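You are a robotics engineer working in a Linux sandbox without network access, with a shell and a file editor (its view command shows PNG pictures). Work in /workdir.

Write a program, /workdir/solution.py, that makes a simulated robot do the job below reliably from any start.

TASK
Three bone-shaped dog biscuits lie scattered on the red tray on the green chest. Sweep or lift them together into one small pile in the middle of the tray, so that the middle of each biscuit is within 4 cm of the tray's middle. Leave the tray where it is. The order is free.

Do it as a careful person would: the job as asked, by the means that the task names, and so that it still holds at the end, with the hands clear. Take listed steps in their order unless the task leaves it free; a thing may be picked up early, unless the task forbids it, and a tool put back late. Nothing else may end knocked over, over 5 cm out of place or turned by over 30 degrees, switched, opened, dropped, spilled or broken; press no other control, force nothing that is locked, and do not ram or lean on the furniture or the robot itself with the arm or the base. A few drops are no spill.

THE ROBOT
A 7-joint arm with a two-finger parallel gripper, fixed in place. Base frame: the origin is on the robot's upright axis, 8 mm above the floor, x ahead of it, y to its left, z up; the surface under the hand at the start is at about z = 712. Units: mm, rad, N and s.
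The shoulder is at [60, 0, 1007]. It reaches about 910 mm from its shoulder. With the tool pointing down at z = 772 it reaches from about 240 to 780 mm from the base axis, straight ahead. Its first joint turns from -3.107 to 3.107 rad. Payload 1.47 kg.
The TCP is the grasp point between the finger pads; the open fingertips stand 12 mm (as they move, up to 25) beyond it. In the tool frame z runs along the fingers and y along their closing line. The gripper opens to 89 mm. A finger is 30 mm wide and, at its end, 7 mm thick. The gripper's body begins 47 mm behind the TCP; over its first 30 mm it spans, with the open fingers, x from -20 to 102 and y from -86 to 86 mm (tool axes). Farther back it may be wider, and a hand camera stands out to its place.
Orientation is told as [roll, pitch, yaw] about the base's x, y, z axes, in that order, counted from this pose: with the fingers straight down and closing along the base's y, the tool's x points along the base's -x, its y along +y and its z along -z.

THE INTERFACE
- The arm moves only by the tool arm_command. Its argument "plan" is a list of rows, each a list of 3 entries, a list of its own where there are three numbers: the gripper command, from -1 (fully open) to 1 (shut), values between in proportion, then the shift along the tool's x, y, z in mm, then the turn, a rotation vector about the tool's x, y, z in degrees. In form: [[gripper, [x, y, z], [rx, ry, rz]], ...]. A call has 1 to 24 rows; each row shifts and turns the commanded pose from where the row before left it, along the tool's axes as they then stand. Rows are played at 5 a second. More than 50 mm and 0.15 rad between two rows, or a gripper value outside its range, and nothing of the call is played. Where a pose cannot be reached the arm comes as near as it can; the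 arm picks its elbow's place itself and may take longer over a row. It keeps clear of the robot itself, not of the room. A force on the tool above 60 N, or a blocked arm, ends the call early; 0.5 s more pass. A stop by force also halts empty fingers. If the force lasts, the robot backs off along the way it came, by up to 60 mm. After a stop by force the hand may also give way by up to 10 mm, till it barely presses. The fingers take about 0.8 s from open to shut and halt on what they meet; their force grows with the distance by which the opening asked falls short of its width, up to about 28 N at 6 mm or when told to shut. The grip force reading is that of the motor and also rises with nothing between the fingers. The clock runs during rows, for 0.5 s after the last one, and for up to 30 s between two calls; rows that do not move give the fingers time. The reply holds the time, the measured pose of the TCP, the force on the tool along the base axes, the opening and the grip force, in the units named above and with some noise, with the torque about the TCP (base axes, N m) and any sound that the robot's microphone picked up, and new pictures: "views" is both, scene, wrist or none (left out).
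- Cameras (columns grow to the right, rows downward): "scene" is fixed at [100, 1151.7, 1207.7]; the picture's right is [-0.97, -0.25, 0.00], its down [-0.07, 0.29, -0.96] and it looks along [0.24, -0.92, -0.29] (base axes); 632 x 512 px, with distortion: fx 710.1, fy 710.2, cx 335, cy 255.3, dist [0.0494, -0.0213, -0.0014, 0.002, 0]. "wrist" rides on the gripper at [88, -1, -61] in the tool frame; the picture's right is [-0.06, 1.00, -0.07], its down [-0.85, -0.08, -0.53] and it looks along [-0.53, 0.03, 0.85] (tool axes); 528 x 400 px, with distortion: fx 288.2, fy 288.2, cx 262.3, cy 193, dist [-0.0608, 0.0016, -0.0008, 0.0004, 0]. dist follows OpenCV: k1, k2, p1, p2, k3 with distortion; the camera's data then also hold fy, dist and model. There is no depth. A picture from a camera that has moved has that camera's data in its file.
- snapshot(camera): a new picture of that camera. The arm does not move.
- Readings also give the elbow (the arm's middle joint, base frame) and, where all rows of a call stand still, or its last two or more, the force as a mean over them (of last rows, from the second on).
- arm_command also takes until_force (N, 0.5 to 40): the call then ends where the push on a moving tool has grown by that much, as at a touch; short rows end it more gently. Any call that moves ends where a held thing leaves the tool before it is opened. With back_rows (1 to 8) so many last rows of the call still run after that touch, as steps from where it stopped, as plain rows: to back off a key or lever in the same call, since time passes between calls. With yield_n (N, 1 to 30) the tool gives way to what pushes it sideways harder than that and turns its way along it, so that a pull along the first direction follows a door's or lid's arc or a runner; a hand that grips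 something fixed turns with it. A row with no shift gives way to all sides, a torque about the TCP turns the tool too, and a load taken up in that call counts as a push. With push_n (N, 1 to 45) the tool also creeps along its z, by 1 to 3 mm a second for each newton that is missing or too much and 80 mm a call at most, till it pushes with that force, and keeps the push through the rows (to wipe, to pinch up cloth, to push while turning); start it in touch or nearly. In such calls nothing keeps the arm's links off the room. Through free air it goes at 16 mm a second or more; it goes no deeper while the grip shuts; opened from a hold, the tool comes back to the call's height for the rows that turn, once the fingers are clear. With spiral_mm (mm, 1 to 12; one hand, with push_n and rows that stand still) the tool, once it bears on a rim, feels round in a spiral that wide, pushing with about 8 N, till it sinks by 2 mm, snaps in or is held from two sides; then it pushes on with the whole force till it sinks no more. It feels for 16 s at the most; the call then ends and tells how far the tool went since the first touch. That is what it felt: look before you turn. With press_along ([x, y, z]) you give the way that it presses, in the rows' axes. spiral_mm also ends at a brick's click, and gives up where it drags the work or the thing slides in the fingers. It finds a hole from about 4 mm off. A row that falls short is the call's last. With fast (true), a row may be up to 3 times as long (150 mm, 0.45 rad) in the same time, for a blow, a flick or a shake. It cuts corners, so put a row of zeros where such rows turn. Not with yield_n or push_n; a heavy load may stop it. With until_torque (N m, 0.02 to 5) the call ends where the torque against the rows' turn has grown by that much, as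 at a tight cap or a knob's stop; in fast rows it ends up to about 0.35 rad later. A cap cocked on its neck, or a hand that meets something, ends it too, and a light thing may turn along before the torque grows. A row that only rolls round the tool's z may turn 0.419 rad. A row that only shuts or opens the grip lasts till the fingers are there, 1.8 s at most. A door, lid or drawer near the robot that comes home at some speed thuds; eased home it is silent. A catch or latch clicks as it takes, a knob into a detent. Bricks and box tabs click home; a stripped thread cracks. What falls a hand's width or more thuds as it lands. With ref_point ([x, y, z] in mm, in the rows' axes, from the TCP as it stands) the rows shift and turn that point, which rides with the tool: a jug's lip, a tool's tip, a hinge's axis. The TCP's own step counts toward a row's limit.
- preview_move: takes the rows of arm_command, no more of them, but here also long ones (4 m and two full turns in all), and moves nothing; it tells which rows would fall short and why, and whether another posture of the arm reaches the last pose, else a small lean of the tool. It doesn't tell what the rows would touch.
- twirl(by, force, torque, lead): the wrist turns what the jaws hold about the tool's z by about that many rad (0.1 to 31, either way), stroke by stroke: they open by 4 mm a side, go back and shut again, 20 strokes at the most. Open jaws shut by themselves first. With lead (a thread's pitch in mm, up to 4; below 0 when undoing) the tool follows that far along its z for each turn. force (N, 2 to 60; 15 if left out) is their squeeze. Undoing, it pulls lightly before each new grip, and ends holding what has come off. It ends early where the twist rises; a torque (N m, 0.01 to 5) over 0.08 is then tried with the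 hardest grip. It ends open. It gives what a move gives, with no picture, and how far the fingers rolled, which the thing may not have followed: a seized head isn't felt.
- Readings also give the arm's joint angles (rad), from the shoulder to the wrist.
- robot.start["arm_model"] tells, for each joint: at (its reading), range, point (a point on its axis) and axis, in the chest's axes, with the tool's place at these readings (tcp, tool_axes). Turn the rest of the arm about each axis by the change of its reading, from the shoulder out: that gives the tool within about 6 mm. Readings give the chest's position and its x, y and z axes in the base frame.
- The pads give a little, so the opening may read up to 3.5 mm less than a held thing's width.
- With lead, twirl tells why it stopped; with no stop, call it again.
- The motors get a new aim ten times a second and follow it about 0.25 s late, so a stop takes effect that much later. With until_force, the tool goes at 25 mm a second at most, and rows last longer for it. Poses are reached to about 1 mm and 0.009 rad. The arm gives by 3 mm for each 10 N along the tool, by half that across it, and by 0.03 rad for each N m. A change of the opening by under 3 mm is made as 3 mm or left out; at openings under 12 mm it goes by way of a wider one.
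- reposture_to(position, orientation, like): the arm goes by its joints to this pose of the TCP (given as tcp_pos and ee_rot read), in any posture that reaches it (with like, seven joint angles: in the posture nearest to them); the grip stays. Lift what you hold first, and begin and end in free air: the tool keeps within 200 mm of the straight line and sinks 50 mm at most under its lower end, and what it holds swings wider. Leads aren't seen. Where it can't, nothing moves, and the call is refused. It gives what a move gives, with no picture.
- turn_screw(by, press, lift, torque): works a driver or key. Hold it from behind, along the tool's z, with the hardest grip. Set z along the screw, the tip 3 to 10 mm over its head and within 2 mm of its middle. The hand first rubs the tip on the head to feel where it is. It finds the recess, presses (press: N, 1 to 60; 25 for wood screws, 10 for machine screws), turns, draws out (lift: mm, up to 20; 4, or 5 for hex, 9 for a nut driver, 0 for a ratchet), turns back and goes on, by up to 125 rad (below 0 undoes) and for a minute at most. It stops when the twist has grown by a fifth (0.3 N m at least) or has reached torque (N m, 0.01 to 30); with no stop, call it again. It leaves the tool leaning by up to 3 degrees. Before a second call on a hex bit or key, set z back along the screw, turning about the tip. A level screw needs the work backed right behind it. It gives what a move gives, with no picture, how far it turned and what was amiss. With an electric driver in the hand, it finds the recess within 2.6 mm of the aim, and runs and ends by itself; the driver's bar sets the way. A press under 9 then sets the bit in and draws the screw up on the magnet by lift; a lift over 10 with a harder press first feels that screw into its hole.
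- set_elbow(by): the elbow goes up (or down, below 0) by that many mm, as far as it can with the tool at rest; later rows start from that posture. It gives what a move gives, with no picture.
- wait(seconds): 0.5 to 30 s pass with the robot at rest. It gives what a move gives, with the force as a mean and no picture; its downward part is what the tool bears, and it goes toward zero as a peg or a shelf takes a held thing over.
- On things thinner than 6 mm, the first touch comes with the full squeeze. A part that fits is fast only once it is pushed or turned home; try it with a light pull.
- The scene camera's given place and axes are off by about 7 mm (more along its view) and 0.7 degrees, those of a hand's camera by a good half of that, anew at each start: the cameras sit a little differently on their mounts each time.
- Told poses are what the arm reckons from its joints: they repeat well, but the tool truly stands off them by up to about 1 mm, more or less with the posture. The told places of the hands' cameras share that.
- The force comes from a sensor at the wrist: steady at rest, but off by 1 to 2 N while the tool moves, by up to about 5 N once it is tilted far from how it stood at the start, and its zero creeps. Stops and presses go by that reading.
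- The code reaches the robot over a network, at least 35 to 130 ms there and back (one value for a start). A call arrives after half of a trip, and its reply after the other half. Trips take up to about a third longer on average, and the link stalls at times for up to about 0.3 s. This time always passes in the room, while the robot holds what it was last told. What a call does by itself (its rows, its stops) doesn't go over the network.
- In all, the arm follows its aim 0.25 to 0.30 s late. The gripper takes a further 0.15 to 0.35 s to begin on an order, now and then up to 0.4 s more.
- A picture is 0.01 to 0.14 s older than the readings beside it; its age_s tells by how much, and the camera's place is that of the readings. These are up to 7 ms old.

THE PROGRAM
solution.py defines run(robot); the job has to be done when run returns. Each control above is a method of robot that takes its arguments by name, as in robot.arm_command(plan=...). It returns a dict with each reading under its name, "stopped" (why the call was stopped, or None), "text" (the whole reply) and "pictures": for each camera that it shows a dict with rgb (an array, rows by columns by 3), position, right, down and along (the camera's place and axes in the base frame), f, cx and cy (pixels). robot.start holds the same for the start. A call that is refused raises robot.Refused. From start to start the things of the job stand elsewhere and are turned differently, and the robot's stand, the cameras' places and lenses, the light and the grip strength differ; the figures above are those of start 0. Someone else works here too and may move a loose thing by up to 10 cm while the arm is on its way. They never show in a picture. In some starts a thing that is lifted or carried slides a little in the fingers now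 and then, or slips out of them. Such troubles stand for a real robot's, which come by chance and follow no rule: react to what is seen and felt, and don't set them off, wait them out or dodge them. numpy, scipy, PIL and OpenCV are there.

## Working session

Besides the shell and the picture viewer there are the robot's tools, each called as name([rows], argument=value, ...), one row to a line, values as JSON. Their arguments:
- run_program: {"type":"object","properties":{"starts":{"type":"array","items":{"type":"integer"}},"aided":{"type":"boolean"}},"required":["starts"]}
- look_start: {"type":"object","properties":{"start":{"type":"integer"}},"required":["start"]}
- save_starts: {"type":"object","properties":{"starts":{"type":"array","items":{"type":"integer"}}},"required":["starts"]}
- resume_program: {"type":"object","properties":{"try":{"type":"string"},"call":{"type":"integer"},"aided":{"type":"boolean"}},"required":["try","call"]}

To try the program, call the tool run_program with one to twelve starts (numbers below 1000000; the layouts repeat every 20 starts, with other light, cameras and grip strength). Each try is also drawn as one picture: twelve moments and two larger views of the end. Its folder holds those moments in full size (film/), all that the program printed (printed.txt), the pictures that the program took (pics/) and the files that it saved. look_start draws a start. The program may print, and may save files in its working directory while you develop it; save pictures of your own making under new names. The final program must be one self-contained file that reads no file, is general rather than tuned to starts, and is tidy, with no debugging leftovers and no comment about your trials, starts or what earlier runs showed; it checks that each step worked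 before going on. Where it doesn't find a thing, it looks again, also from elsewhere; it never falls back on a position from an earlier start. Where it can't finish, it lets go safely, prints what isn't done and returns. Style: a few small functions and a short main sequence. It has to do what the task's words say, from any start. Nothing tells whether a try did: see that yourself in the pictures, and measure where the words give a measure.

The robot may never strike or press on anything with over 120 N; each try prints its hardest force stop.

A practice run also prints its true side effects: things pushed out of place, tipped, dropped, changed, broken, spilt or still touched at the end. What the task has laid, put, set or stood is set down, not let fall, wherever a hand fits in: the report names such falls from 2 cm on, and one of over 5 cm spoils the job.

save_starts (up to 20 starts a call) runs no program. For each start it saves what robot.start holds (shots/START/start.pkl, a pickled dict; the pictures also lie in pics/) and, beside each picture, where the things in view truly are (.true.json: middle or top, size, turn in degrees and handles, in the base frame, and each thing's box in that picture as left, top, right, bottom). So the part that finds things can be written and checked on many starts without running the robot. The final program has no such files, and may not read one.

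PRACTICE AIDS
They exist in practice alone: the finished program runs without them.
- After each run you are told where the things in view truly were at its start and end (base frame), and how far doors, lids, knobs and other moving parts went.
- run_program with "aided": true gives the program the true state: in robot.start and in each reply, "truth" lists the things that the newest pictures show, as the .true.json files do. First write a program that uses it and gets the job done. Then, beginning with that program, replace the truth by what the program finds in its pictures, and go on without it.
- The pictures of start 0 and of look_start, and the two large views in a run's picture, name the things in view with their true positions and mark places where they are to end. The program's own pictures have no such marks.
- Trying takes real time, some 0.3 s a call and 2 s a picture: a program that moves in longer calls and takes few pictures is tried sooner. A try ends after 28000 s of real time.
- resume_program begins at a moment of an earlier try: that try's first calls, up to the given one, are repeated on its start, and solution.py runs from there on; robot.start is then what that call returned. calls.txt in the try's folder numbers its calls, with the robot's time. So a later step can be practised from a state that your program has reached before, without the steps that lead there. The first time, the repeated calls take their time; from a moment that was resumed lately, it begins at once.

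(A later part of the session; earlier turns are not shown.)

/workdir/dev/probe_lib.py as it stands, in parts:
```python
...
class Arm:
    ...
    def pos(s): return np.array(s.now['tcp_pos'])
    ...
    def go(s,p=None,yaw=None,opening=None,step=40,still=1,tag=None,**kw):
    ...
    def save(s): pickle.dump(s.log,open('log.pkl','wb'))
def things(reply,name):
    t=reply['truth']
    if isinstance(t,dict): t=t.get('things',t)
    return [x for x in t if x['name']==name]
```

View /workdir/dev/z.png

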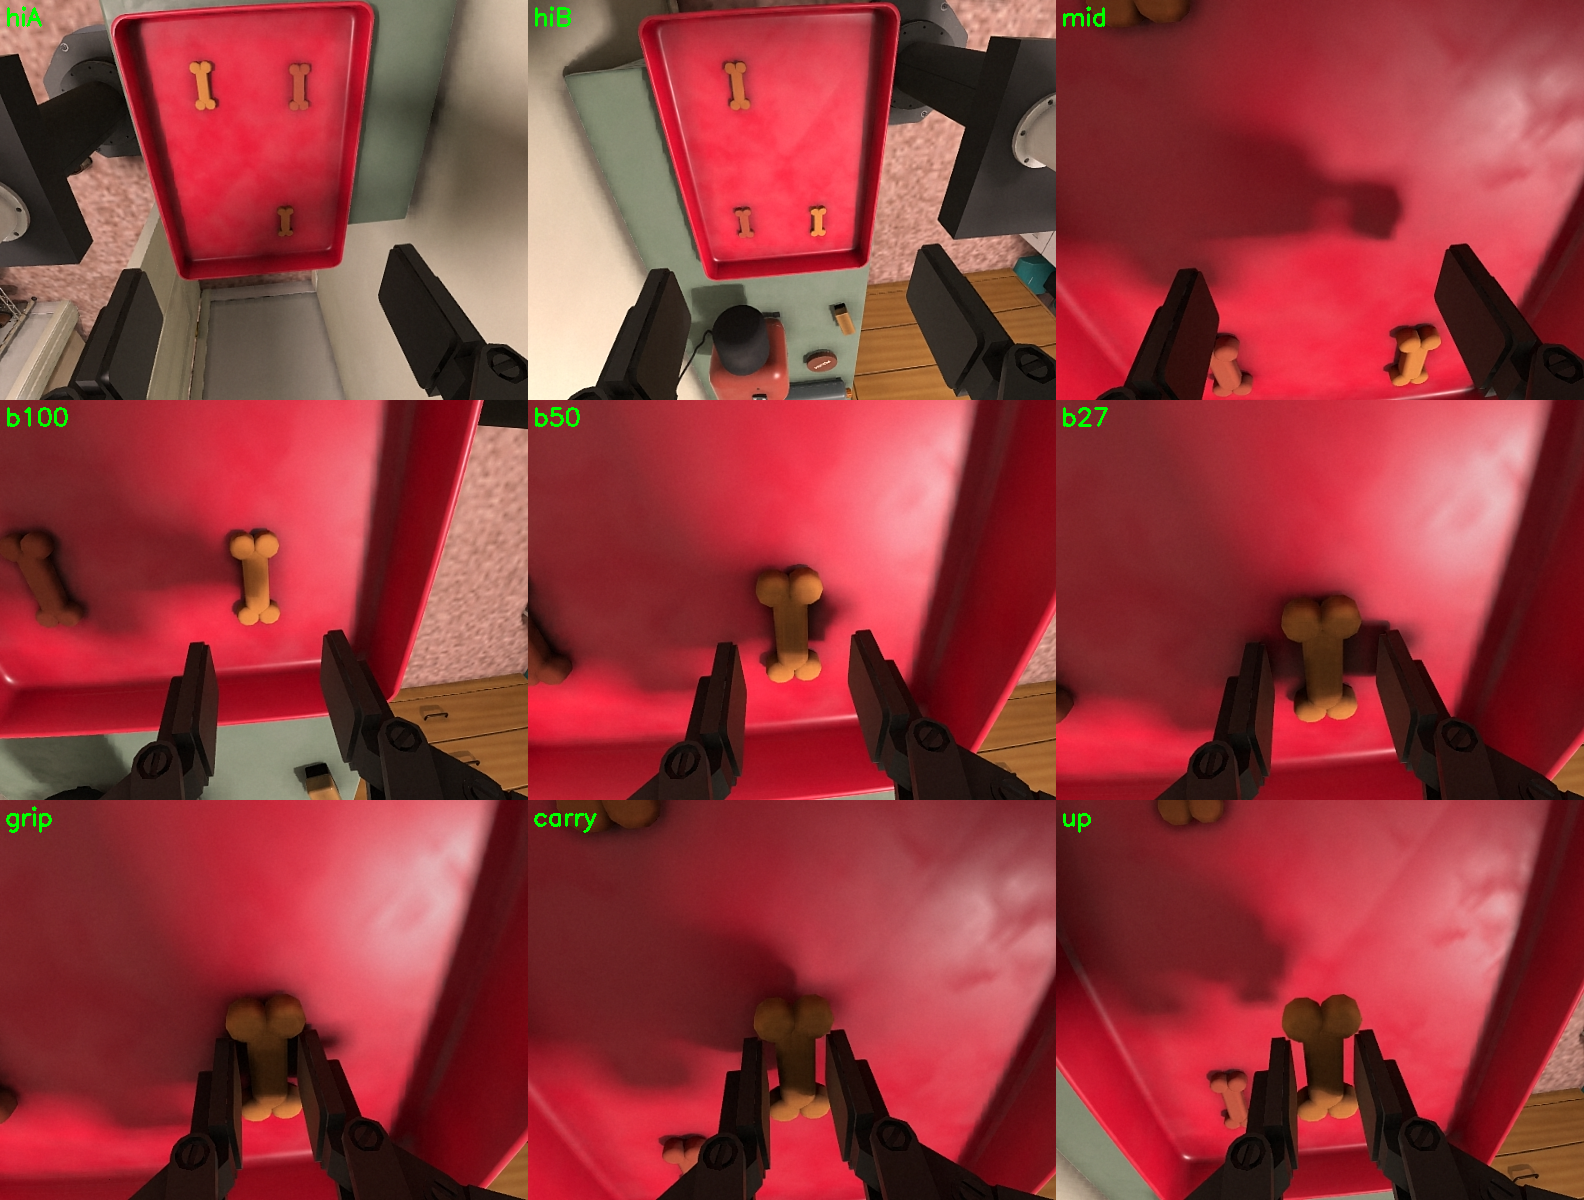

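View /workdir/dev/z2.png

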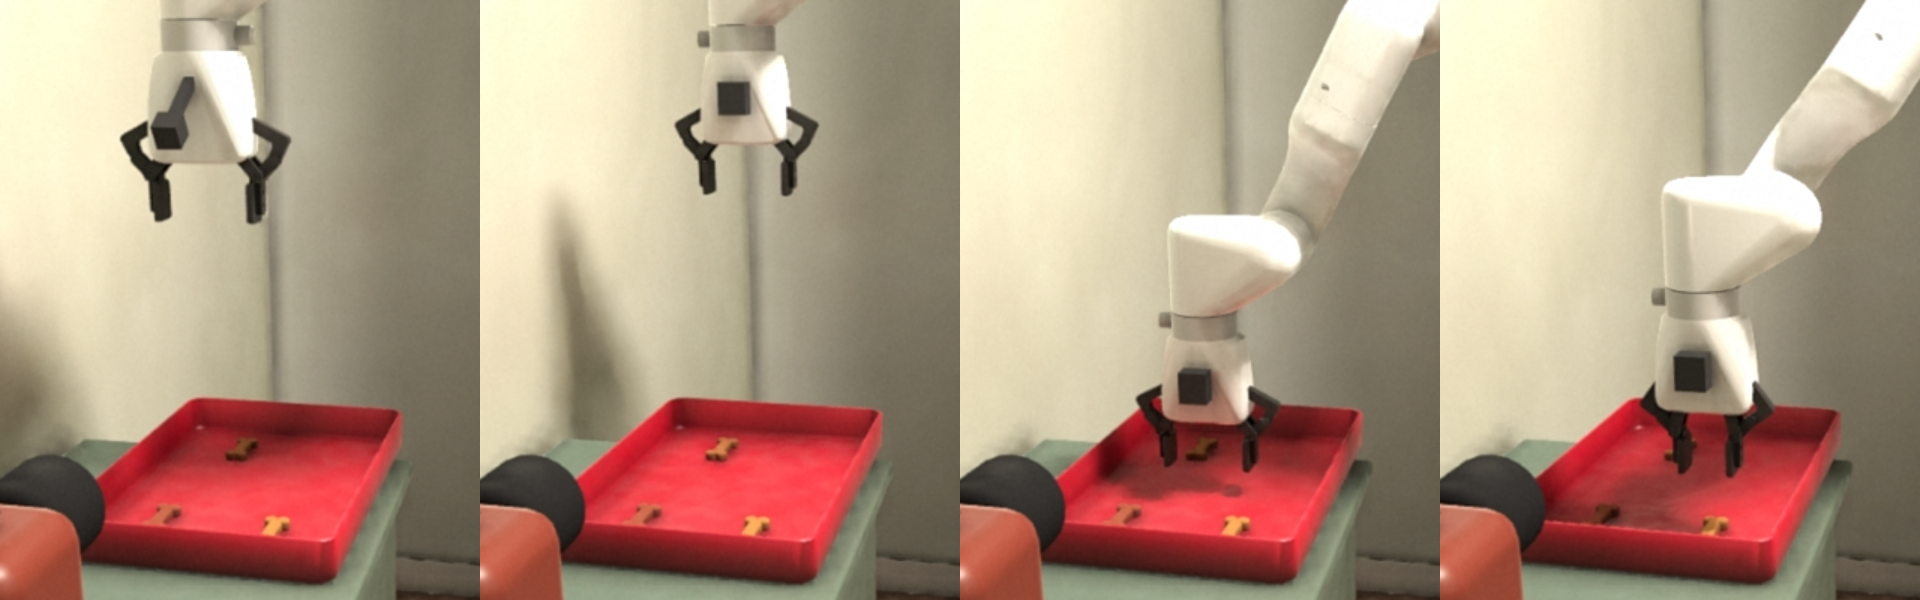

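```bash
cd /workdir; cat dev/probe_lib.py > solution.py; cat >> solution.py <<'E'
Z=np.array([0,0,1.])
def tray_of(r):
    t=things(r,'red lid')
    if t: return np.array(t[0]['top']),np.radians(t[0]['yaw'])
    t=things(r,'red box lid')[0]
    return np.array(t['centre'])-Z*20,np.radians(t['yaw'])
def ax(y): return np.array([np.cos(y),np.sin(y),0])
def show(a):
    print('   TRUTH',[(b['centre'],b['yaw'],b['tilt']) for b in things(a.now,'dog biscuit')+things(a.now,'red box lid')], [l for l in a.now['text'].split('\n') if 'sound' in l or 'heard' in l])
def run(robot):
    a=Arm(robot)
    a.log.append(('start',robot.start))
    try: job(a,robot)
    finally: a.save()
def job(a,robot):
    c,ty=tray_of(robot.start); u=ax(ty); show(a)
    a.go([*c[:2],a.pos[2]],still=0)
    a.go(c+u*130+Z*370,ty-np.pi,views='both',still=3,tag='hiA'); show(a)
    a.go(c-u*130+Z*370,ty,views='both',still=3,tag='hiB'); show(a)
    slots=[0,42,-42]; placed=[]
    for k in range(7):
        c,ty=tray_of(a.now); u=ax(ty); v=ax(ty+np.pi/2)
        B=[b for b in things(a.now,'dog biscuit') if all(np.linalg.norm((b['centre']-c-v*s)[:2])>15 for s in placed)]
        if not B: break
        b=min(B,key=lambda b:abs((b['centre']-c)@v-slots[0]))
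        p=np.array([*b['centre'][:2],c[2]])
        def yaw_of(b):
            y=np.radians(b['yaw'])
            return y if ax(y)@(p-c)>0 else y+np.pi
        a.go(c+Z*200,yaw_of(b),opening=50,still=0)
        for i in range(3):
            a.go(p+Z*100,yaw_of(b),views='both',still=3,tag='hover'); show(a)
            b=min(things(a.now,'dog biscuit'),key=lambda b:np.linalg.norm(b['centre']-p)); q=np.array([*b['centre'][:2],c[2]])
            d=np.linalg.norm(q-p); p=q
            if d<10: break
        y=yaw_of(b)
        a.go(p+Z*45,y,still=0)
        a.go(p+Z*27,y,views='wrist',still=1,tag='low',until_force=4); show(a)
        a.go(opening=18,views='wrist',still=1,tag='grip'); show(a)
        if a.now['gripper_width']>22:
            a.go(p+Z*43,y,still=0)
            y2=ty if np.cos(y-ty)>0 else ty+np.pi
            s=slots[0]
            a.go(c+v*s+Z*43,y2,step=20,views='wrist',still=2,tag='carry'); show(a)
            if a.now['gripper_width']>22:
                a.go(c+v*s+Z*26.5,y2,still=1,step=4,until_force=4,tag='down')
                placed.append(slots.pop(0))
        a.go(opening=35,views='wrist',still=1,tag='rel'); show(a)
        a.go(a.pos+Z*80,still=0)
        a.go(c-u*130+Z*370,ty,opening=89,views='both',still=3,tag='hi'); show(a)
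    w=things(a.now,'dog biscuit')[0]['size'][1]
    for sg in (1,-1):
        a.go(c+v*sg*80+Z*55,ty,opening=4,still=2)
        a.go(c+v*sg*80+Z*27.5,ty,until_force=4,tag='sw0')
        a.go(c+v*sg*(1.5*w+9)+Z*27.5,ty,step=5,until_force=6,tag='sw1',views='wrist',still=2); show(a)
        a.go(c+v*sg*(1.5*w+15)+Z*30,ty,still=0)
        a.go(c+v*sg*(1.5*w+15)+Z*55,ty,still=1)
    a.go(c+Z*150,ty,opening=89,views='both',still=3,tag='end150'); show(a)
    a.go(c-u*130+Z*370,ty,opening=89,views='both',still=3,tag='end'); show(a)
E
cp solution.py dev/aided1.py
```

```text
(no output)
```

run_program(starts=[0,1,2,3,4,5,6,7,8,9,10,11], aided=true)

```text
start 0: the program ran to its end; ended at 97 s after 50 calls; force stops 0; side effects: none; picture: runs/003_start0/film.png
truly, at the start (base frame, mm): dog biscuit middle [426.0, 164.0, 723.0], turned 92.0 degrees; red lid top [489.0, 46.0, 717.0], turned 92.0 degrees; dog biscuit middle [542.0, -72.0, 723.0], turned 92.0 degrees; dog biscuit middle [556.0, 158.0, 723.0], turned 92.0 degrees; polish brush middle [353.0, 457.0, 728.0], turned 108.0 degrees; shoe polisher power switch middle [554.0, 495.0, 867.0], turned to -7.0 degrees (shut -7.0, open 7.0); shoe polisher brush middle [579.0, 371.0, 812.0], turned to 0.0 degrees (shut 0.0, open 360.0); shoe polisher middle [574.0, 496.0, 787.0], turned -88.0 degrees; red box lid middle [489.0, 46.0, 737.0], turned 92.0 degrees; polish tin lid middle [399.0, 646.0, 728.0], turned 40.0 degrees; brown polish tin middle [399.0, 646.0, 722.0], turned 40.0 degrees
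truly, at the end (base frame, mm): dog biscuit middle [456.0, 44.0, 723.0], turned 92.0 degrees; red lid top [489.0, 46.0, 717.0], turned 92.0 degrees; dog biscuit middle [482.0, 44.0, 723.0], turned 92.0 degrees; dog biscuit middle [508.0, 46.0, 723.0], turned 92.0 degrees; red box lid middle [489.0, 46.0, 737.0], turned 92.0 degrees
truly, parts that move: shoe polisher power switch turns from -7 (shut) to 7 (open) degrees: -7 at the start, -7 to -7 on the way, -7 at the end; shoe polisher brush turns from 0 (shut) to 360 (open) degrees: 0 at the start, 0 to 0 on the way, 0 at the end; shoe chest top drawer slides from 0 (shut) to 320 (open) mm: 0 at the start, 0 to 0 on the way, 0 at the end
5, 1.602] w 4.8 0.0 F [0.1, 0.1, -0.1] None [0.319, 0.035, -0.192, 2.676, 0.028, 0.433, 1.642]
sw0 t 80.2 aim [409.   43.2 744.5] pos [408.5, 43.2, 743.8] [0.0, 0.003, 1.611] w 4.8 0.0 F [0.3, 0.2, 0.1] None [0.316, 0.14, -0.178, 2.677, 0.066, 0.328, 1.607]
sw1 t 82.6 aim [441.   44.3 744.5] pos [440.8, 44.1, 745.1] [0.0, 0.004, 1.602] w 4.8 0.0 F [0.0, 0.0, -0.1] None [0.302, 0.208, -0.171, 2.566, 0.089, 0.372, 1.592]
   TRUTH [([470.0, 45.0, 723.0], 91.0, 0), ([496.0, 44.0, 723.0], 91.0, 0), ([531.0, 47.0, 723.0], 92.0, 0), ([489.0, 46.0, 737.0], 92.0, 0)] []
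None t 83.4 aim [435.   44.1 747. ] pos [435.5, 44.5, 746.5] [0.002, -0.005, 1.602] w 4.8 0.0 F [0.1, 0.2, 0.0] None [0.297, 0.192, -0.166, 2.583, 0.101, 0.372, 1.578]
None t 84.4 aim [435.   44.1 772. ] pos [434.4, 44.4, 772.9] [-0.005, 0.002, 1.609] w 4.8 0.2 F [0.3, -0.1, -0.1] None [0.312, 0.099, -0.188, 2.594, 0.038, 0.447, 1.625]
None t 86.2 aim [569.   48.8 772. ] pos [569.7, 49.2, 770.8] [0.003, 0.0, 1.609] w 4.8 0.0 F [0.1, 0.0, 0.0] None [0.291, 0.45, -0.201, 2.07, 0.147, 0.637, 1.525]
sw0 t 88.0 aim [569.   48.8 744.5] pos [568.6, 48.2, 744.6] [0.003, 0.0, 1.609] w 4.8 0.0 F [0.1, 0.3, -0.1] None [0.281, 0.508, -0.187, 2.073, 0.168, 0.576, 1.51]
sw1 t 90.4 aim [537.   47.7 744.5] pos [537.8, 47.8, 744.4] [0.002, 0.0, 1.6] w 4.8 0.1 F [0.2, 0.3, 0.0] None [0.302, 0.436, -0.194, 2.199, 0.164, 0.522, 1.524]
   TRUTH [([456.0, 44.0, 723.0], 92.0, 0), ([482.0, 44.0, 723.0], 92.0, 0), ([508.0, 46.0, 723.0], 92.0, 0), ([489.0, 46.0, 737.0], 92.0, 0)] []
None t 91.2 aim [543.   47.9 747. ] pos [542.4, 47.7, 747.7] [-0.005, -0.002, 1.609] w 4.8 0.1 F [0.1, 0.0, 0.0] None [0.297, 0.435, -0.192, 2.189, 0.164, 0.525, 1.513]
None t 92.2 aim [543.   47.9 772. ] pos [542.8, 47.7, 772.2] [0.004, 0.0, 1.601] w 4.8 0.1 F [0.3, 0.1, -0.2] None [0.312, 0.38, -0.213, 2.18, 0.14, 0.597, 1.539]
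end150 t 94.0 aim [489.  46. 867.] pos [489.1, 47.0, 866.1] [-0.003, 0.0, 1.606] w 88.8 0.1 F [0.2, -0.1, 0.0] None [0.36, 0.017, -0.251, 2.337, 0.005, 0.784, 1.641]
   TRUTH [([456.0, 44.0, 723.0], 92.0, 0), ([482.0, 44.0, 723.0], 92.0, 0), ([508.0, 46.0, 723.0], 92.0, 0), ([489.0, 46.0, 737.0], 92.0, 0)] []
end t 96.6 aim [ 493.5  -83.9 1087. ] pos [493.5, -84.4, 1088.0] [0.0, 0.0, 1.608] w 88.8 0.3 F [-0.1, 0.1, -0.1] None [0.213, -0.134, -0.372, 1.831, -0.051, 1.436, 1.384]
   TRUTH [([456.0, 44.0, 723.0], 92.0, 0), ([482.0, 44.0, 723.0], 92.0, 0), ([508.0, 46.0, 723.0], 92.0, 0), ([489.0, 46.0, 737.0], 92.0, 0)] []

start 1: the program ran to its end; ended at 101 s after 51 calls; force stops 0; side effects: none; picture: runs/003_start1/film.png
truly, at the start (base frame, mm): dog biscuit middle [453.0, 299.0, 722.0], turned 130.0 degrees; red lid top [577.0, 246.0, 716.0], turned 130.0 degrees; dog biscuit middle [692.0, 187.0, 722.0], turned 130.0 degrees; dog biscuit middle [559.0, 375.0, 722.0], turned 130.0 degrees; red box lid middle [577.0, 246.0, 736.0], turned 130.0 degrees
truly, at the end (base frame, mm): dog biscuit middle [552.0, 223.0, 722.0], turned 131.0 degrees; red lid top [577.0, 246.0, 716.0], turned 130.0 degrees; dog biscuit middle [573.0, 239.0, 722.0], turned 131.0 degrees; dog biscuit middle [592.0, 258.0, 722.0], turned 131.0 degrees; red box lid middle [577.0, 246.0, 736.0], turned 130.0 degrees
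truly, parts that move: shoe polisher brush turns from 0 (shut) to 360 (open) degrees: -0 at the start, -0 to -0 on the way, 0 at the end; shoe polisher power switch turns from -7 (shut) to 7 (open) degrees: -7 at the start, -7 to -7 on the way, -7 at the end
 2.032, 1.326, 1.278, 0.487]
sw0 t 84.6 aim [515.7 194.6 743.5] pos [514.7, 194.8, 743.6] [-0.002, 0.0, 2.267] w 3.2 0.0 F [0.0, -0.1, -0.5] None [1.567, 1.248, -1.347, 2.037, 1.372, 1.232, 0.475]
sw1 t 86.9 aim [540.2 215.1 743.5] pos [540.7, 215.6, 744.1] [-0.002, 0.0, 2.269] w 3.2 0.0 F [0.1, 0.1, -0.3] None [1.499, 1.279, -1.337, 1.908, 1.363, 1.258, 0.532]
   TRUTH [([564.0, 233.0, 722.0], 129.0, 0), ([585.0, 249.0, 722.0], 129.0, 0), ([609.0, 273.0, 722.0], 130.0, 0), ([577.0, 246.0, 736.0], 130.0, 0)] []
None t 87.7 aim [535.6 211.3 746. ] pos [535.8, 211.4, 745.3] [0.001, 0.002, 2.269] w 3.2 0.0 F [-0.4, -0.1, -0.1] None [1.511, 1.271, -1.34, 1.93, 1.358, 1.257, 0.524]
None t 88.7 aim [535.6 211.3 771. ] pos [535.8, 211.3, 770.6] [0.005, 0.002, 2.269] w 3.2 0.2 F [0.0, -0.1, -0.3] None [1.525, 1.232, -1.382, 1.932, 1.304, 1.286, 0.538]
None t 90.5 aim [638.3 297.4 771. ] pos [637.9, 297.3, 771.9] [0.0, -0.007, 2.271] w 3.2 0.0 F [0.2, -0.3, -0.2] None [1.171, 1.339, -1.299, 1.29, 1.274, 1.388, 0.813]
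sw0 t 92.4 aim [638.3 297.4 743.5] pos [638.5, 298.2, 743.8] [-0.002, 0.002, 2.271] w 3.2 0.1 F [-0.1, 0.0, -0.3] None [1.173, 1.393, -1.288, 1.286, 1.314, 1.353, 0.81]
sw1 t 94.7 aim [613.8 276.9 743.5] pos [614.3, 276.3, 743.7] [-0.002, 0.002, 2.271] w 3.2 0.0 F [0.1, 0.1, -0.5] None [1.267, 1.351, -1.288, 1.475, 1.318, 1.316, 0.728]
   TRUTH [([552.0, 223.0, 722.0], 131.0, 0), ([573.0, 239.0, 722.0], 131.0, 0), ([592.0, 258.0, 722.0], 131.0, 0), ([577.0, 246.0, 736.0], 130.0, 0)] []
None t 95.5 aim [618.4 280.7 746. ] pos [617.9, 280.7, 745.7] [-0.002, 0.002, 2.271] w 3.2 0.2 F [-0.1, 0.1, -0.5] None [1.253, 1.353, -1.288, 1.445, 1.311, 1.323, 0.744]
None t 96.5 aim [618.4 280.7 771. ] pos [618.6, 280.6, 771.1] [0.0, -0.007, 2.262] w 3.2 0.1 F [0.3, 0.1, -0.4] None [1.25, 1.309, -1.307, 1.44, 1.276, 1.358, 0.757]
end150 t 98.2 aim [577. 246. 866.] pos [576.8, 246.4, 866.0] [0.0, 0.004, 2.267] w 88.3 0.0 F [0.1, -0.1, -0.4] None [1.426, 1.168, -1.497, 1.663, 1.171, 1.464, 0.674]
   TRUTH [([552.0, 223.0, 722.0], 131.0, 0), ([573.0, 239.0, 722.0], 131.0, 0), ([592.0, 258.0, 722.0], 131.0, 0), ([577.0, 246.0, 736.0], 130.0, 0)] []
end t 100.8 aim [ 660.6  146.4 1086. ] pos [662.0, 147.2, 1086.4] [0.004, 0.004, 2.271] w 88.3 0.0 F [0.0, 0.1, -0.2] None [0.719, 0.942, -1.443, 0.756, 1.028, 1.936, 0.773]
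   TRUTH [([552.0, 223.0, 722.0], 131.0, 0), ([573.0, 239.0, 722.0], 131.0, 0), ([592.0, 258.0, 722.0], 131.0, 0), ([577.0, 246.0, 736.0], 130.0, 0)] []

start 2: the program ran to its end; ended at 97 s after 51 calls; force stops 0; side effects: none; picture: runs/003_start2/film.png
truly, at the start (base frame, mm): dog biscuit middle [499.0, 152.0, 734.0], turned 70.0 degrees; red lid top [515.0, 18.0, 728.0], turned 70.0 degrees; dog biscuit middle [521.0, -112.0, 734.0], turned 70.0 degrees; dog biscuit middle [618.0, 98.0, 734.0], turned 70.0 degrees; red box lid middle [515.0, 18.0, 748.0], turned 70.0 degrees; shoe polisher brush middle [645.0, 288.0, 823.0], turned to 0.0 degrees (shut 0.0, open 360.0)
truly, at the end (base frame, mm): dog biscuit middle [484.0, 29.0, 734.0], turned 71.0 degrees; red lid top [516.0, 18.0, 728.0], turned 70.0 degrees; dog biscuit middle [509.0, 21.0, 734.0], turned 71.0 degrees; dog biscuit middle [533.0, 12.0, 734.0], turned 71.0 degrees; red box lid middle [516.0, 18.0, 748.0], turned 70.0 degrees
truly, parts that move: shoe polisher brush turns from 0 (shut) to 360 (open) degrees: 0 at the start, 0 to 0 on the way, 0 at the end; shoe polisher power switch turns from -7 (shut) to 7 (open) degrees: -7 at the start, -7 to -7 on the way, -7 at the end; shoe chest top drawer slides from 0 (shut) to 320 (open) mm: 0 at the start, 0 to 0 on the way, 0 at the end
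3, 0.1] None [-2.016, -0.162, 2.166, 2.553, 0.278, 0.513, 1.831]
sw0 t 81.3 aim [440.8  45.4 755.5] pos [441.2, 46.0, 755.6] [0.0, 0.0, 1.223] w 4.5 0.0 F [-0.1, 0.2, 0.1] None [-2.138, -0.267, 2.323, 2.546, 0.456, 0.452, 1.705]
sw1 t 83.7 aim [470.9  34.4 755.5] pos [471.0, 34.4, 755.5] [0.0, 0.0, 1.223] w 4.5 0.0 F [-0.1, 0.2, 0.2] None [-2.22, -0.353, 2.358, 2.438, 0.525, 0.508, 1.618]
   TRUTH [([498.0, 24.0, 734.0], 70.0, 0), ([523.0, 16.0, 734.0], 70.0, 0), ([556.0, 4.0, 734.0], 70.0, 0), ([516.0, 18.0, 748.0], 70.0, 0)] []
None t 84.4 aim [465.3  36.5 758. ] pos [465.3, 36.2, 758.4] [0.0, 0.0, 1.223] w 4.5 0.1 F [-0.2, 0.0, 0.2] None [-2.192, -0.33, 2.337, 2.459, 0.506, 0.503, 1.639]
None t 85.4 aim [465.3  36.5 783. ] pos [464.8, 36.3, 783.2] [0.0, 0.0, 1.215] w 4.5 0.0 F [-0.1, 0.4, 0.0] None [-2.128, -0.237, 2.25, 2.47, 0.356, 0.55, 1.754]
None t 87.1 aim [591.2  -9.4 783. ] pos [591.6, -9.2, 783.1] [0.0, 0.002, 1.224] w 4.5 0.0 F [0.0, 0.3, 0.2] None [-2.498, -0.602, 2.426, 1.96, 0.553, 0.784, 1.529]
sw0 t 89.0 aim [591.2  -9.4 755.5] pos [591.6, -8.6, 755.2] [0.0, 0.002, 1.224] w 4.5 0.0 F [-0.2, 0.2, 0.1] None [-2.519, -0.663, 2.459, 1.958, 0.613, 0.738, 1.492]
sw1 t 91.3 aim [561.1   1.6 755.5] pos [560.8, 1.6, 755.5] [0.0, 0.002, 1.224] w 4.5 0.1 F [-0.2, 0.4, -0.1] None [-2.457, -0.579, 2.45, 2.091, 0.592, 0.674, 1.511]
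   TRUTH [([484.0, 29.0, 734.0], 71.0, 0), ([509.0, 21.0, 734.0], 71.0, 0), ([533.0, 12.0, 734.0], 71.0, 0), ([516.0, 18.0, 748.0], 70.0, 0)] []
None t 92.1 aim [ 5.667e+02 -5.000e-01  7.580e+02] pos [566.8, -0.5, 757.9] [-0.005, -0.005, 1.215] w 4.5 0.1 F [-0.2, 0.1, 0.1] None [-2.468, -0.586, 2.449, 2.072, 0.6, 0.681, 1.51]
None t 93.0 aim [ 5.667e+02 -5.000e-01  7.830e+02] pos [566.6, -0.5, 782.9] [0.0, 0.002, 1.223] w 4.5 0.0 F [-0.1, 0.6, 0.2] None [-2.421, -0.541, 2.389, 2.068, 0.548, 0.738, 1.538]
end150 t 94.8 aim [516.  18. 878.] pos [516.0, 17.1, 878.0] [0.007, -0.005, 1.225] w 88.9 0.1 F [0.0, 0.7, 0.1] None [-2.098, -0.143, 2.114, 2.224, 0.173, 0.857, 1.822]
   TRUTH [([484.0, 29.0, 734.0], 71.0, 0), ([509.0, 21.0, 734.0], 71.0, 0), ([533.0, 12.0, 734.0], 71.0, 0), ([516.0, 18.0, 748.0], 70.0, 0)] []
end t 97.4 aim [ 471.5 -104.2 1098. ] pos [470.7, -102.9, 1098.0] [-0.003, 0.003, 1.22] w 88.9 0.1 F [0.0, 0.1, 0.0] None [-2.243, 0.356, 2.203, 1.854, -0.291, 1.504, 1.93]
   TRUTH [([484.0, 29.0, 734.0], 71.0, 0), ([509.0, 21.0, 734.0], 71.0, 0), ([533.0, 12.0, 734.0], 71.0, 0), ([516.0, 18.0, 748.0], 70.0, 0)] []

start 3: the program ran to its end; ended at 102 s after 51 calls; force stops 0; side effects: none; picture: runs/003_start3/film.png
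truly, at the start (base frame, mm): dog biscuit middle [508.0, 193.0, 724.0], turned 86.0 degrees; red lid top [560.0, 70.0, 718.0], turned 86.0 degrees; dog biscuit middle [603.0, -53.0, 724.0], turned 86.0 degrees; dog biscuit middle [637.0, 175.0, 724.0], turned 86.0 degrees; red box lid middle [560.0, 70.0, 738.0], turned 86.0 degrees
truly, at the end (base frame, mm): dog biscuit middle [527.0, 73.0, 724.0], turned 86.0 degrees; red lid top [560.0, 70.0, 718.0], turned 86.0 degrees; dog biscuit middle [553.0, 70.0, 724.0], turned 86.0 degrees; dog biscuit middle [579.0, 68.0, 724.0], turned 86.0 degrees; red box lid middle [560.0, 70.0, 738.0], turned 86.0 degrees
truly, parts that move: shoe polisher brush turns from 0 (shut) to 360 (open) degrees: 0 at the start, 0 to 0 on the way, 0 at the end; shoe polisher power switch turns from -7 (shut) to 7 (open) degrees: -7 at the start, -7 to -7 on the way, -7 at the end; shoe chest top drawer slides from 0 (shut) to 320 (open) mm: 0 at the start, 0 to 0 on the way, 0 at the end
0.967, 1.759, 2.302, 1.194, 1.059, 1.016]
sw0 t 84.8 aim [480.2  75.6 745.5] pos [479.7, 75.6, 744.6] [-0.004, -0.003, 1.494] w 4.0 0.1 F [-0.6, -0.2, -0.4] None [-1.667, -0.995, 1.847, 2.304, 1.274, 1.007, 0.986]
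sw1 t 87.2 aim [512.1  73.3 745.5] pos [511.3, 73.7, 746.2] [0.0, 0.007, 1.502] w 4.0 0.0 F [-0.3, -0.3, -0.1] None [-1.765, -1.03, 1.871, 2.187, 1.241, 1.038, 1.005]
   TRUTH [([540.0, 72.0, 724.0], 86.0, 0), ([566.0, 69.0, 724.0], 86.0, 0), ([602.0, 67.0, 724.0], 86.0, 0), ([560.0, 70.0, 738.0], 86.0, 0)] []
None t 88.1 aim [506.1  73.8 748. ] pos [506.9, 74.4, 747.6] [0.003, -0.002, 1.503] w 4.0 0.0 F [-0.4, -0.2, -0.3] None [-1.752, -1.019, 1.866, 2.203, 1.243, 1.04, 0.998]
None t 89.1 aim [506.1  73.8 773. ] pos [505.5, 72.8, 772.9] [-0.005, -0.004, 1.503] w 4.0 0.1 F [-0.1, -0.2, -0.5] None [-1.71, -0.984, 1.796, 2.222, 1.194, 1.065, 1.014]
None t 90.9 aim [639.8  64.4 773. ] pos [639.9, 64.8, 772.7] [0.002, 0.0, 1.503] w 4.0 0.1 F [-0.6, -0.1, -0.4] None [-2.15, -1.136, 1.936, 1.665, 1.141, 1.203, 1.127]
sw0 t 92.8 aim [639.8  64.4 745.5] pos [639.8, 64.3, 746.0] [0.002, 0.0, 1.503] w 4.0 0.1 F [-0.1, -0.3, -0.1] None [-2.166, -1.175, 1.974, 1.663, 1.178, 1.166, 1.115]
sw1 t 95.3 aim [607.9  66.7 745.5] pos [608.0, 66.3, 745.5] [0.0, -0.002, 1.494] w 4.0 0.0 F [-0.2, -0.3, -0.4] None [-2.068, -1.133, 1.955, 1.808, 1.196, 1.129, 1.084]
   TRUTH [([527.0, 73.0, 724.0], 86.0, 0), ([553.0, 70.0, 724.0], 86.0, 0), ([579.0, 68.0, 724.0], 86.0, 0), ([560.0, 70.0, 738.0], 86.0, 0)] []
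None t 96.1 aim [613.9  66.2 748. ] pos [613.3, 65.7, 747.1] [-0.002, 0.009, 1.503] w 4.0 0.1 F [-0.4, -0.1, 0.0] None [-2.077, -1.141, 1.951, 1.787, 1.187, 1.133, 1.087]
None t 97.2 aim [613.9  66.2 773. ] pos [614.0, 66.6, 773.6] [0.0, -0.002, 1.503] w 4.0 0.0 F [-0.3, -0.4, -0.2] None [-2.065, -1.103, 1.911, 1.785, 1.148, 1.175, 1.098]
end150 t 99.0 aim [560.  70. 868.] pos [559.7, 70.1, 868.2] [0.002, -0.005, 1.501] w 88.9 0.0 F [-0.4, -0.3, -0.4] None [-1.812, -0.929, 1.665, 1.972, 0.997, 1.267, 1.121]
   TRUTH [([527.0, 73.0, 724.0], 86.0, 0), ([553.0, 70.0, 724.0], 86.0, 0), ([579.0, 68.0, 724.0], 86.0, 0), ([560.0, 70.0, 738.0], 86.0, 0)] []
end t 101.7 aim [ 550.9  -59.7 1088. ] pos [549.9, -59.2, 1088.5] [-0.003, 0.002, 1.501] w 88.9 0.1 F [-0.3, -0.1, -0.6] None [-2.021, -0.665, 1.398, 1.592, 0.658, 1.656, 1.042]
   TRUTH [([527.0, 73.0, 724.0], 86.0, 0), ([553.0, 70.0, 724.0], 86.0, 0), ([579.0, 68.0, 724.0], 86.0, 0), ([560.0, 70.0, 738.0], 86.0, 0)] []

start 4: the program ran to its end; ended at 95 s after 50 calls; force stops 0; side effects: none; picture: runs/003_start4/film.png
truly, at the start (base frame, mm): dog biscuit middle [488.0, 260.0, 734.0], turned 91.0 degrees; red lid top [550.0, 141.0, 728.0], turned 91.0 degrees; dog biscuit middle [601.0, 21.0, 734.0], turned 91.0 degrees; dog biscuit middle [618.0, 251.0, 734.0], turned 91.0 degrees; red box lid middle [550.0, 141.0, 748.0], turned 91.0 degrees; shoe polisher brush middle [627.0, 357.0, 823.0], turned to -0.0 degrees (shut 0.0, open 360.0)
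truly, at the end (base frame, mm): dog biscuit middle [524.0, 140.0, 734.0], turned 91.0 degrees; red lid top [550.0, 141.0, 728.0], turned 91.0 degrees; dog biscuit middle [549.0, 140.0, 734.0], turned 91.0 degrees; dog biscuit middle [575.0, 143.0, 734.0], turned 91.0 degrees; red box lid middle [550.0, 141.0, 748.0], turned 91.0 degrees; shoe polisher brush middle [627.0, 357.0, 823.0], turned to 0.1 degrees (shut 0.0, open 360.0)
truly, parts that move: shoe polisher brush turns from 0 (shut) to 360 (open) degrees: -0 at the start, -0 to 0.1 on the way, 0.1 at the end; shoe polisher power switch turns from -7 (shut) to 7 (open) degrees: -7 at the start, -7 to -7 on the way, -7 at the end; shoe chest top drawer slides from 0 (shut) to 320 (open) mm: 0 at the start, 0 to 0 on the way, 0 at the end
353, -0.606, 0.656, 2.321]
sw0 t 78.5 aim [470.  139.6 755.5] pos [470.9, 139.7, 755.2] [0.002, 0.003, 1.59] w 2.7 0.1 F [-0.1, 0.1, 0.0] None [2.517, -0.496, -2.231, 2.335, -0.716, 0.614, 2.393]
sw1 t 80.9 aim [503.5 140.2 755.5] pos [503.7, 139.7, 756.1] [-0.003, -0.004, 1.588] w 2.7 0.1 F [-1.2, 0.7, 1.3] None [2.555, -0.569, -2.265, 2.222, -0.731, 0.663, 2.372]
   TRUTH [([526.0, 140.0, 734.0], 91.0, 0), ([551.0, 140.0, 734.0], 91.0, 0), ([592.0, 143.0, 734.0], 91.0, 0), ([550.0, 141.0, 748.0], 91.0, 0)] []
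None t 81.7 aim [497.5 140.1 758. ] pos [497.7, 139.8, 757.3] [0.003, 0.004, 1.588] w 2.7 0.0 F [-0.3, 0.1, -0.2] None [2.55, -0.555, -2.255, 2.238, -0.724, 0.668, 2.375]
None t 82.7 aim [497.5 140.1 783. ] pos [496.7, 140.0, 783.3] [-0.003, -0.002, 1.588] w 2.7 0.0 F [-0.2, 0.6, -0.1] None [2.477, -0.494, -2.168, 2.253, -0.651, 0.7, 2.327]
None t 84.5 aim [630.  142.4 783. ] pos [629.6, 142.6, 782.3] [0.002, -0.003, 1.588] w 2.7 0.1 F [-0.3, 0.2, -0.3] None [2.73, -0.819, -2.334, 1.689, -0.703, 0.949, 2.224]
sw0 t 86.3 aim [630.  142.4 755.5] pos [630.6, 142.2, 756.6] [0.0, -0.003, 1.588] w 2.7 0.2 F [-0.3, 0.3, -0.2] None [2.749, -0.867, -2.363, 1.686, -0.742, 0.909, 2.241]
sw1 t 88.8 aim [596.5 141.8 755.5] pos [596.7, 141.8, 756.2] [0.0, -0.003, 1.588] w 2.7 0.0 F [1.3, 0.4, 2.4] None [2.71, -0.775, -2.363, 1.843, -0.723, 0.833, 2.271]
   TRUTH [([524.0, 140.0, 734.0], 91.0, 0), ([549.0, 140.0, 734.0], 91.0, 0), ([574.0, 143.0, 734.0], 91.0, 0), ([550.0, 141.0, 748.0], 91.0, 0)] []
None t 89.6 aim [602.5 141.9 758. ] pos [601.4, 140.6, 756.0] [0.004, 0.009, 1.588] w 2.7 0.4 F [-0.5, -0.1, 0.9] None [2.726, -0.785, -2.37, 1.817, -0.726, 0.852, 2.272]
None t 90.6 aim [602.5 141.9 783. ] pos [603.0, 143.1, 783.7] [-0.004, 0.0, 1.588] w 2.7 0.1 F [0.1, 0.5, -0.2] None [2.693, -0.742, -2.323, 1.819, -0.689, 0.888, 2.25]
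end150 t 92.4 aim [550. 141. 878.] pos [550.1, 140.9, 877.9] [0.0, -0.004, 1.586] w 88.7 0.1 F [-0.4, 0.1, -0.4] None [2.442, -0.452, -2.065, 1.997, -0.478, 0.974, 2.171]
   TRUTH [([524.0, 140.0, 734.0], 91.0, 0), ([549.0, 140.0, 734.0], 91.0, 0), ([575.0, 143.0, 734.0], 91.0, 0), ([550.0, 141.0, 748.0], 91.0, 0)] []
end t 95.0 aim [ 552.3   11.  1098. ] pos [552.0, 10.9, 1098.1] [0.002, 0.002, 1.588] w 88.7 0.1 F [-0.2, 0.2, -0.3] None [2.0, -0.162, -1.868, 1.597, -0.159, 1.499, 1.695]
   TRUTH [([524.0, 140.0, 734.0], 91.0, 0), ([549.0, 140.0, 734.0], 91.0, 0), ([575.0, 143.0, 734.0], 91.0, 0), ([550.0, 141.0, 748.0], 91.0, 0)] []

start 5: the program ran to its end; ended at 100 s after 51 calls; force stops 0; side effects: none; picture: runs/003_start5/film.png
truly, at the start (base frame, mm): dog biscuit middle [394.0, 246.0, 735.0], turned 91.0 degrees; red lid top [457.0, 127.0, 729.0], turned 91.0 degrees; dog biscuit middle [509.0, 8.0, 735.0], turned 91.0 degrees; dog biscuit middle [524.0, 239.0, 735.0], turned 91.0 degrees; red box lid middle [457.0, 127.0, 749.0], turned 91.0 degrees
truly, at the end (base frame, mm): dog biscuit middle [423.0, 126.0, 735.0], turned 91.0 degrees; red lid top [457.0, 127.0, 729.0], turned 91.0 degrees; dog biscuit middle [450.0, 127.0, 735.0], turned 91.0 degrees; dog biscuit middle [477.0, 127.0, 735.0], turned 91.0 degrees; red box lid middle [457.0, 127.0, 749.0], turned 91.0 degrees
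truly, parts that move: shoe polisher brush turns from 0 (shut) to 360 (open) degrees: -0 at the start, -0 to -0 on the way, 0 at the end; shoe polisher power switch turns from -7 (shut) to 7 (open) degrees: -7 at the start, -7 to -7 on the way, -7 at the end; shoe chest top drawer slides from 0 (shut) to 320 (open) mm: 0 at the start, 0 to 0 on the way, 0 at the end
 2.642, 0.894, 0.709, 1.29]
sw0 t 83.8 aim [377.  125.6 756.5] pos [376.9, 126.0, 756.7] [0.002, -0.002, 1.587] w 4.4 0.0 F [-0.1, 0.1, 0.0] None [-1.262, -0.511, 1.785, 2.639, 0.972, 0.621, 1.237]
sw1 t 86.2 aim [407.5 126.1 756.5] pos [407.8, 125.6, 756.2] [-0.003, 0.005, 1.587] w 4.4 0.0 F [-0.2, 0.0, -0.5] None [-1.417, -0.564, 1.88, 2.539, 0.97, 0.658, 1.211]
   TRUTH [([438.0, 126.0, 735.0], 90.0, 0), ([465.0, 127.0, 735.0], 90.0, 0), ([499.0, 128.0, 735.0], 91.0, 0), ([457.0, 127.0, 749.0], 91.0, 0)] []
None t 87.0 aim [401.5 126.  759. ] pos [401.5, 126.6, 758.9] [0.002, -0.004, 1.586] w 4.4 0.1 F [0.0, -0.4, -0.1] None [-1.379, -0.546, 1.847, 2.56, 0.962, 0.66, 1.218]
None t 88.0 aim [401.5 126.  784. ] pos [401.1, 125.2, 784.2] [-0.005, 0.003, 1.588] w 4.4 0.0 F [-0.2, -0.4, -0.3] None [-1.23, -0.534, 1.674, 2.574, 0.878, 0.709, 1.276]
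None t 89.7 aim [537.  128.4 784. ] pos [536.9, 128.3, 783.4] [0.001, -0.002, 1.593] w 4.4 0.0 F [0.1, -0.3, 0.1] None [-1.85, -0.747, 2.035, 2.082, 0.894, 0.899, 1.208]
sw0 t 91.6 aim [537.  128.4 756.5] pos [537.8, 128.8, 757.3] [0.002, -0.002, 1.586] w 4.4 0.0 F [-0.1, -0.2, -0.2] None [-1.901, -0.784, 2.108, 2.077, 0.941, 0.853, 1.19]
sw1 t 94.0 aim [506.5 127.9 756.5] pos [506.4, 127.2, 756.6] [-0.005, 0.003, 1.587] w 4.4 0.0 F [0.2, -0.3, -0.2] None [-1.796, -0.73, 2.066, 2.201, 0.951, 0.796, 1.183]
   TRUTH [([423.0, 126.0, 735.0], 91.0, 0), ([450.0, 127.0, 735.0], 91.0, 0), ([477.0, 127.0, 735.0], 91.0, 0), ([457.0, 127.0, 749.0], 91.0, 0)] []
None t 94.8 aim [512.5 128.  759. ] pos [511.7, 128.5, 759.0] [0.007, 0.002, 1.586] w 4.4 0.0 F [-0.2, -0.7, -0.1] None [-1.815, -0.74, 2.068, 2.169, 0.937, 0.827, 1.192]
None t 95.8 aim [512.5 128.  784. ] pos [512.6, 127.5, 783.7] [0.0, -0.004, 1.586] w 4.4 0.2 F [0.1, -0.1, -0.4] None [-1.765, -0.698, 1.995, 2.178, 0.89, 0.859, 1.215]
end150 t 97.5 aim [457. 127. 879.] pos [456.5, 127.4, 878.8] [-0.005, 0.0, 1.596] w 88.9 0.1 F [-0.1, 0.0, -0.5] None [-1.206, -0.531, 1.443, 2.339, 0.648, 0.979, 1.367]
   TRUTH [([423.0, 126.0, 735.0], 91.0, 0), ([450.0, 127.0, 735.0], 91.0, 0), ([477.0, 127.0, 735.0], 91.0, 0), ([457.0, 127.0, 749.0], 91.0, 0)] []
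end t 100.2 aim [ 459.3   -3.  1099. ] pos [459.9, -2.3, 1099.8] [0.002, 0.002, 1.587] w 88.9 0.2 F [0.0, -0.3, 0.1] None [-1.185, -0.492, 0.899, 1.911, 0.377, 1.555, 1.199]
   TRUTH [([423.0, 126.0, 735.0], 91.0, 0), ([450.0, 127.0, 735.0], 91.0, 0), ([477.0, 127.0, 735.0], 91.0, 0), ([457.0, 127.0, 749.0], 91.0, 0)] []

start 6: the program ran to its end; ended at 102 s after 51 calls; force stops 0; side effects: none; picture: runs/003_start6/film.png
truly, at the start (base frame, mm): dog biscuit middle [491.0, 177.0, 721.0], turned 79.0 degrees; red lid top [527.0, 48.0, 715.0], turned 79.0 degrees; dog biscuit middle [553.0, -80.0, 721.0], turned 79.0 degrees; dog biscuit middle [617.0, 142.0, 721.0], turned 79.0 degrees; red box lid middle [527.0, 48.0, 735.0], turned 79.0 degrees
truly, at the end (base frame, mm): dog biscuit middle [494.0, 54.0, 721.0], turned 80.0 degrees; red lid top [527.0, 48.0, 715.0], turned 79.0 degrees; dog biscuit middle [520.0, 49.0, 721.0], turned 80.0 degrees; dog biscuit middle [545.0, 44.0, 721.0], turned 80.0 degrees; red box lid middle [527.0, 48.0, 735.0], turned 79.0 degrees
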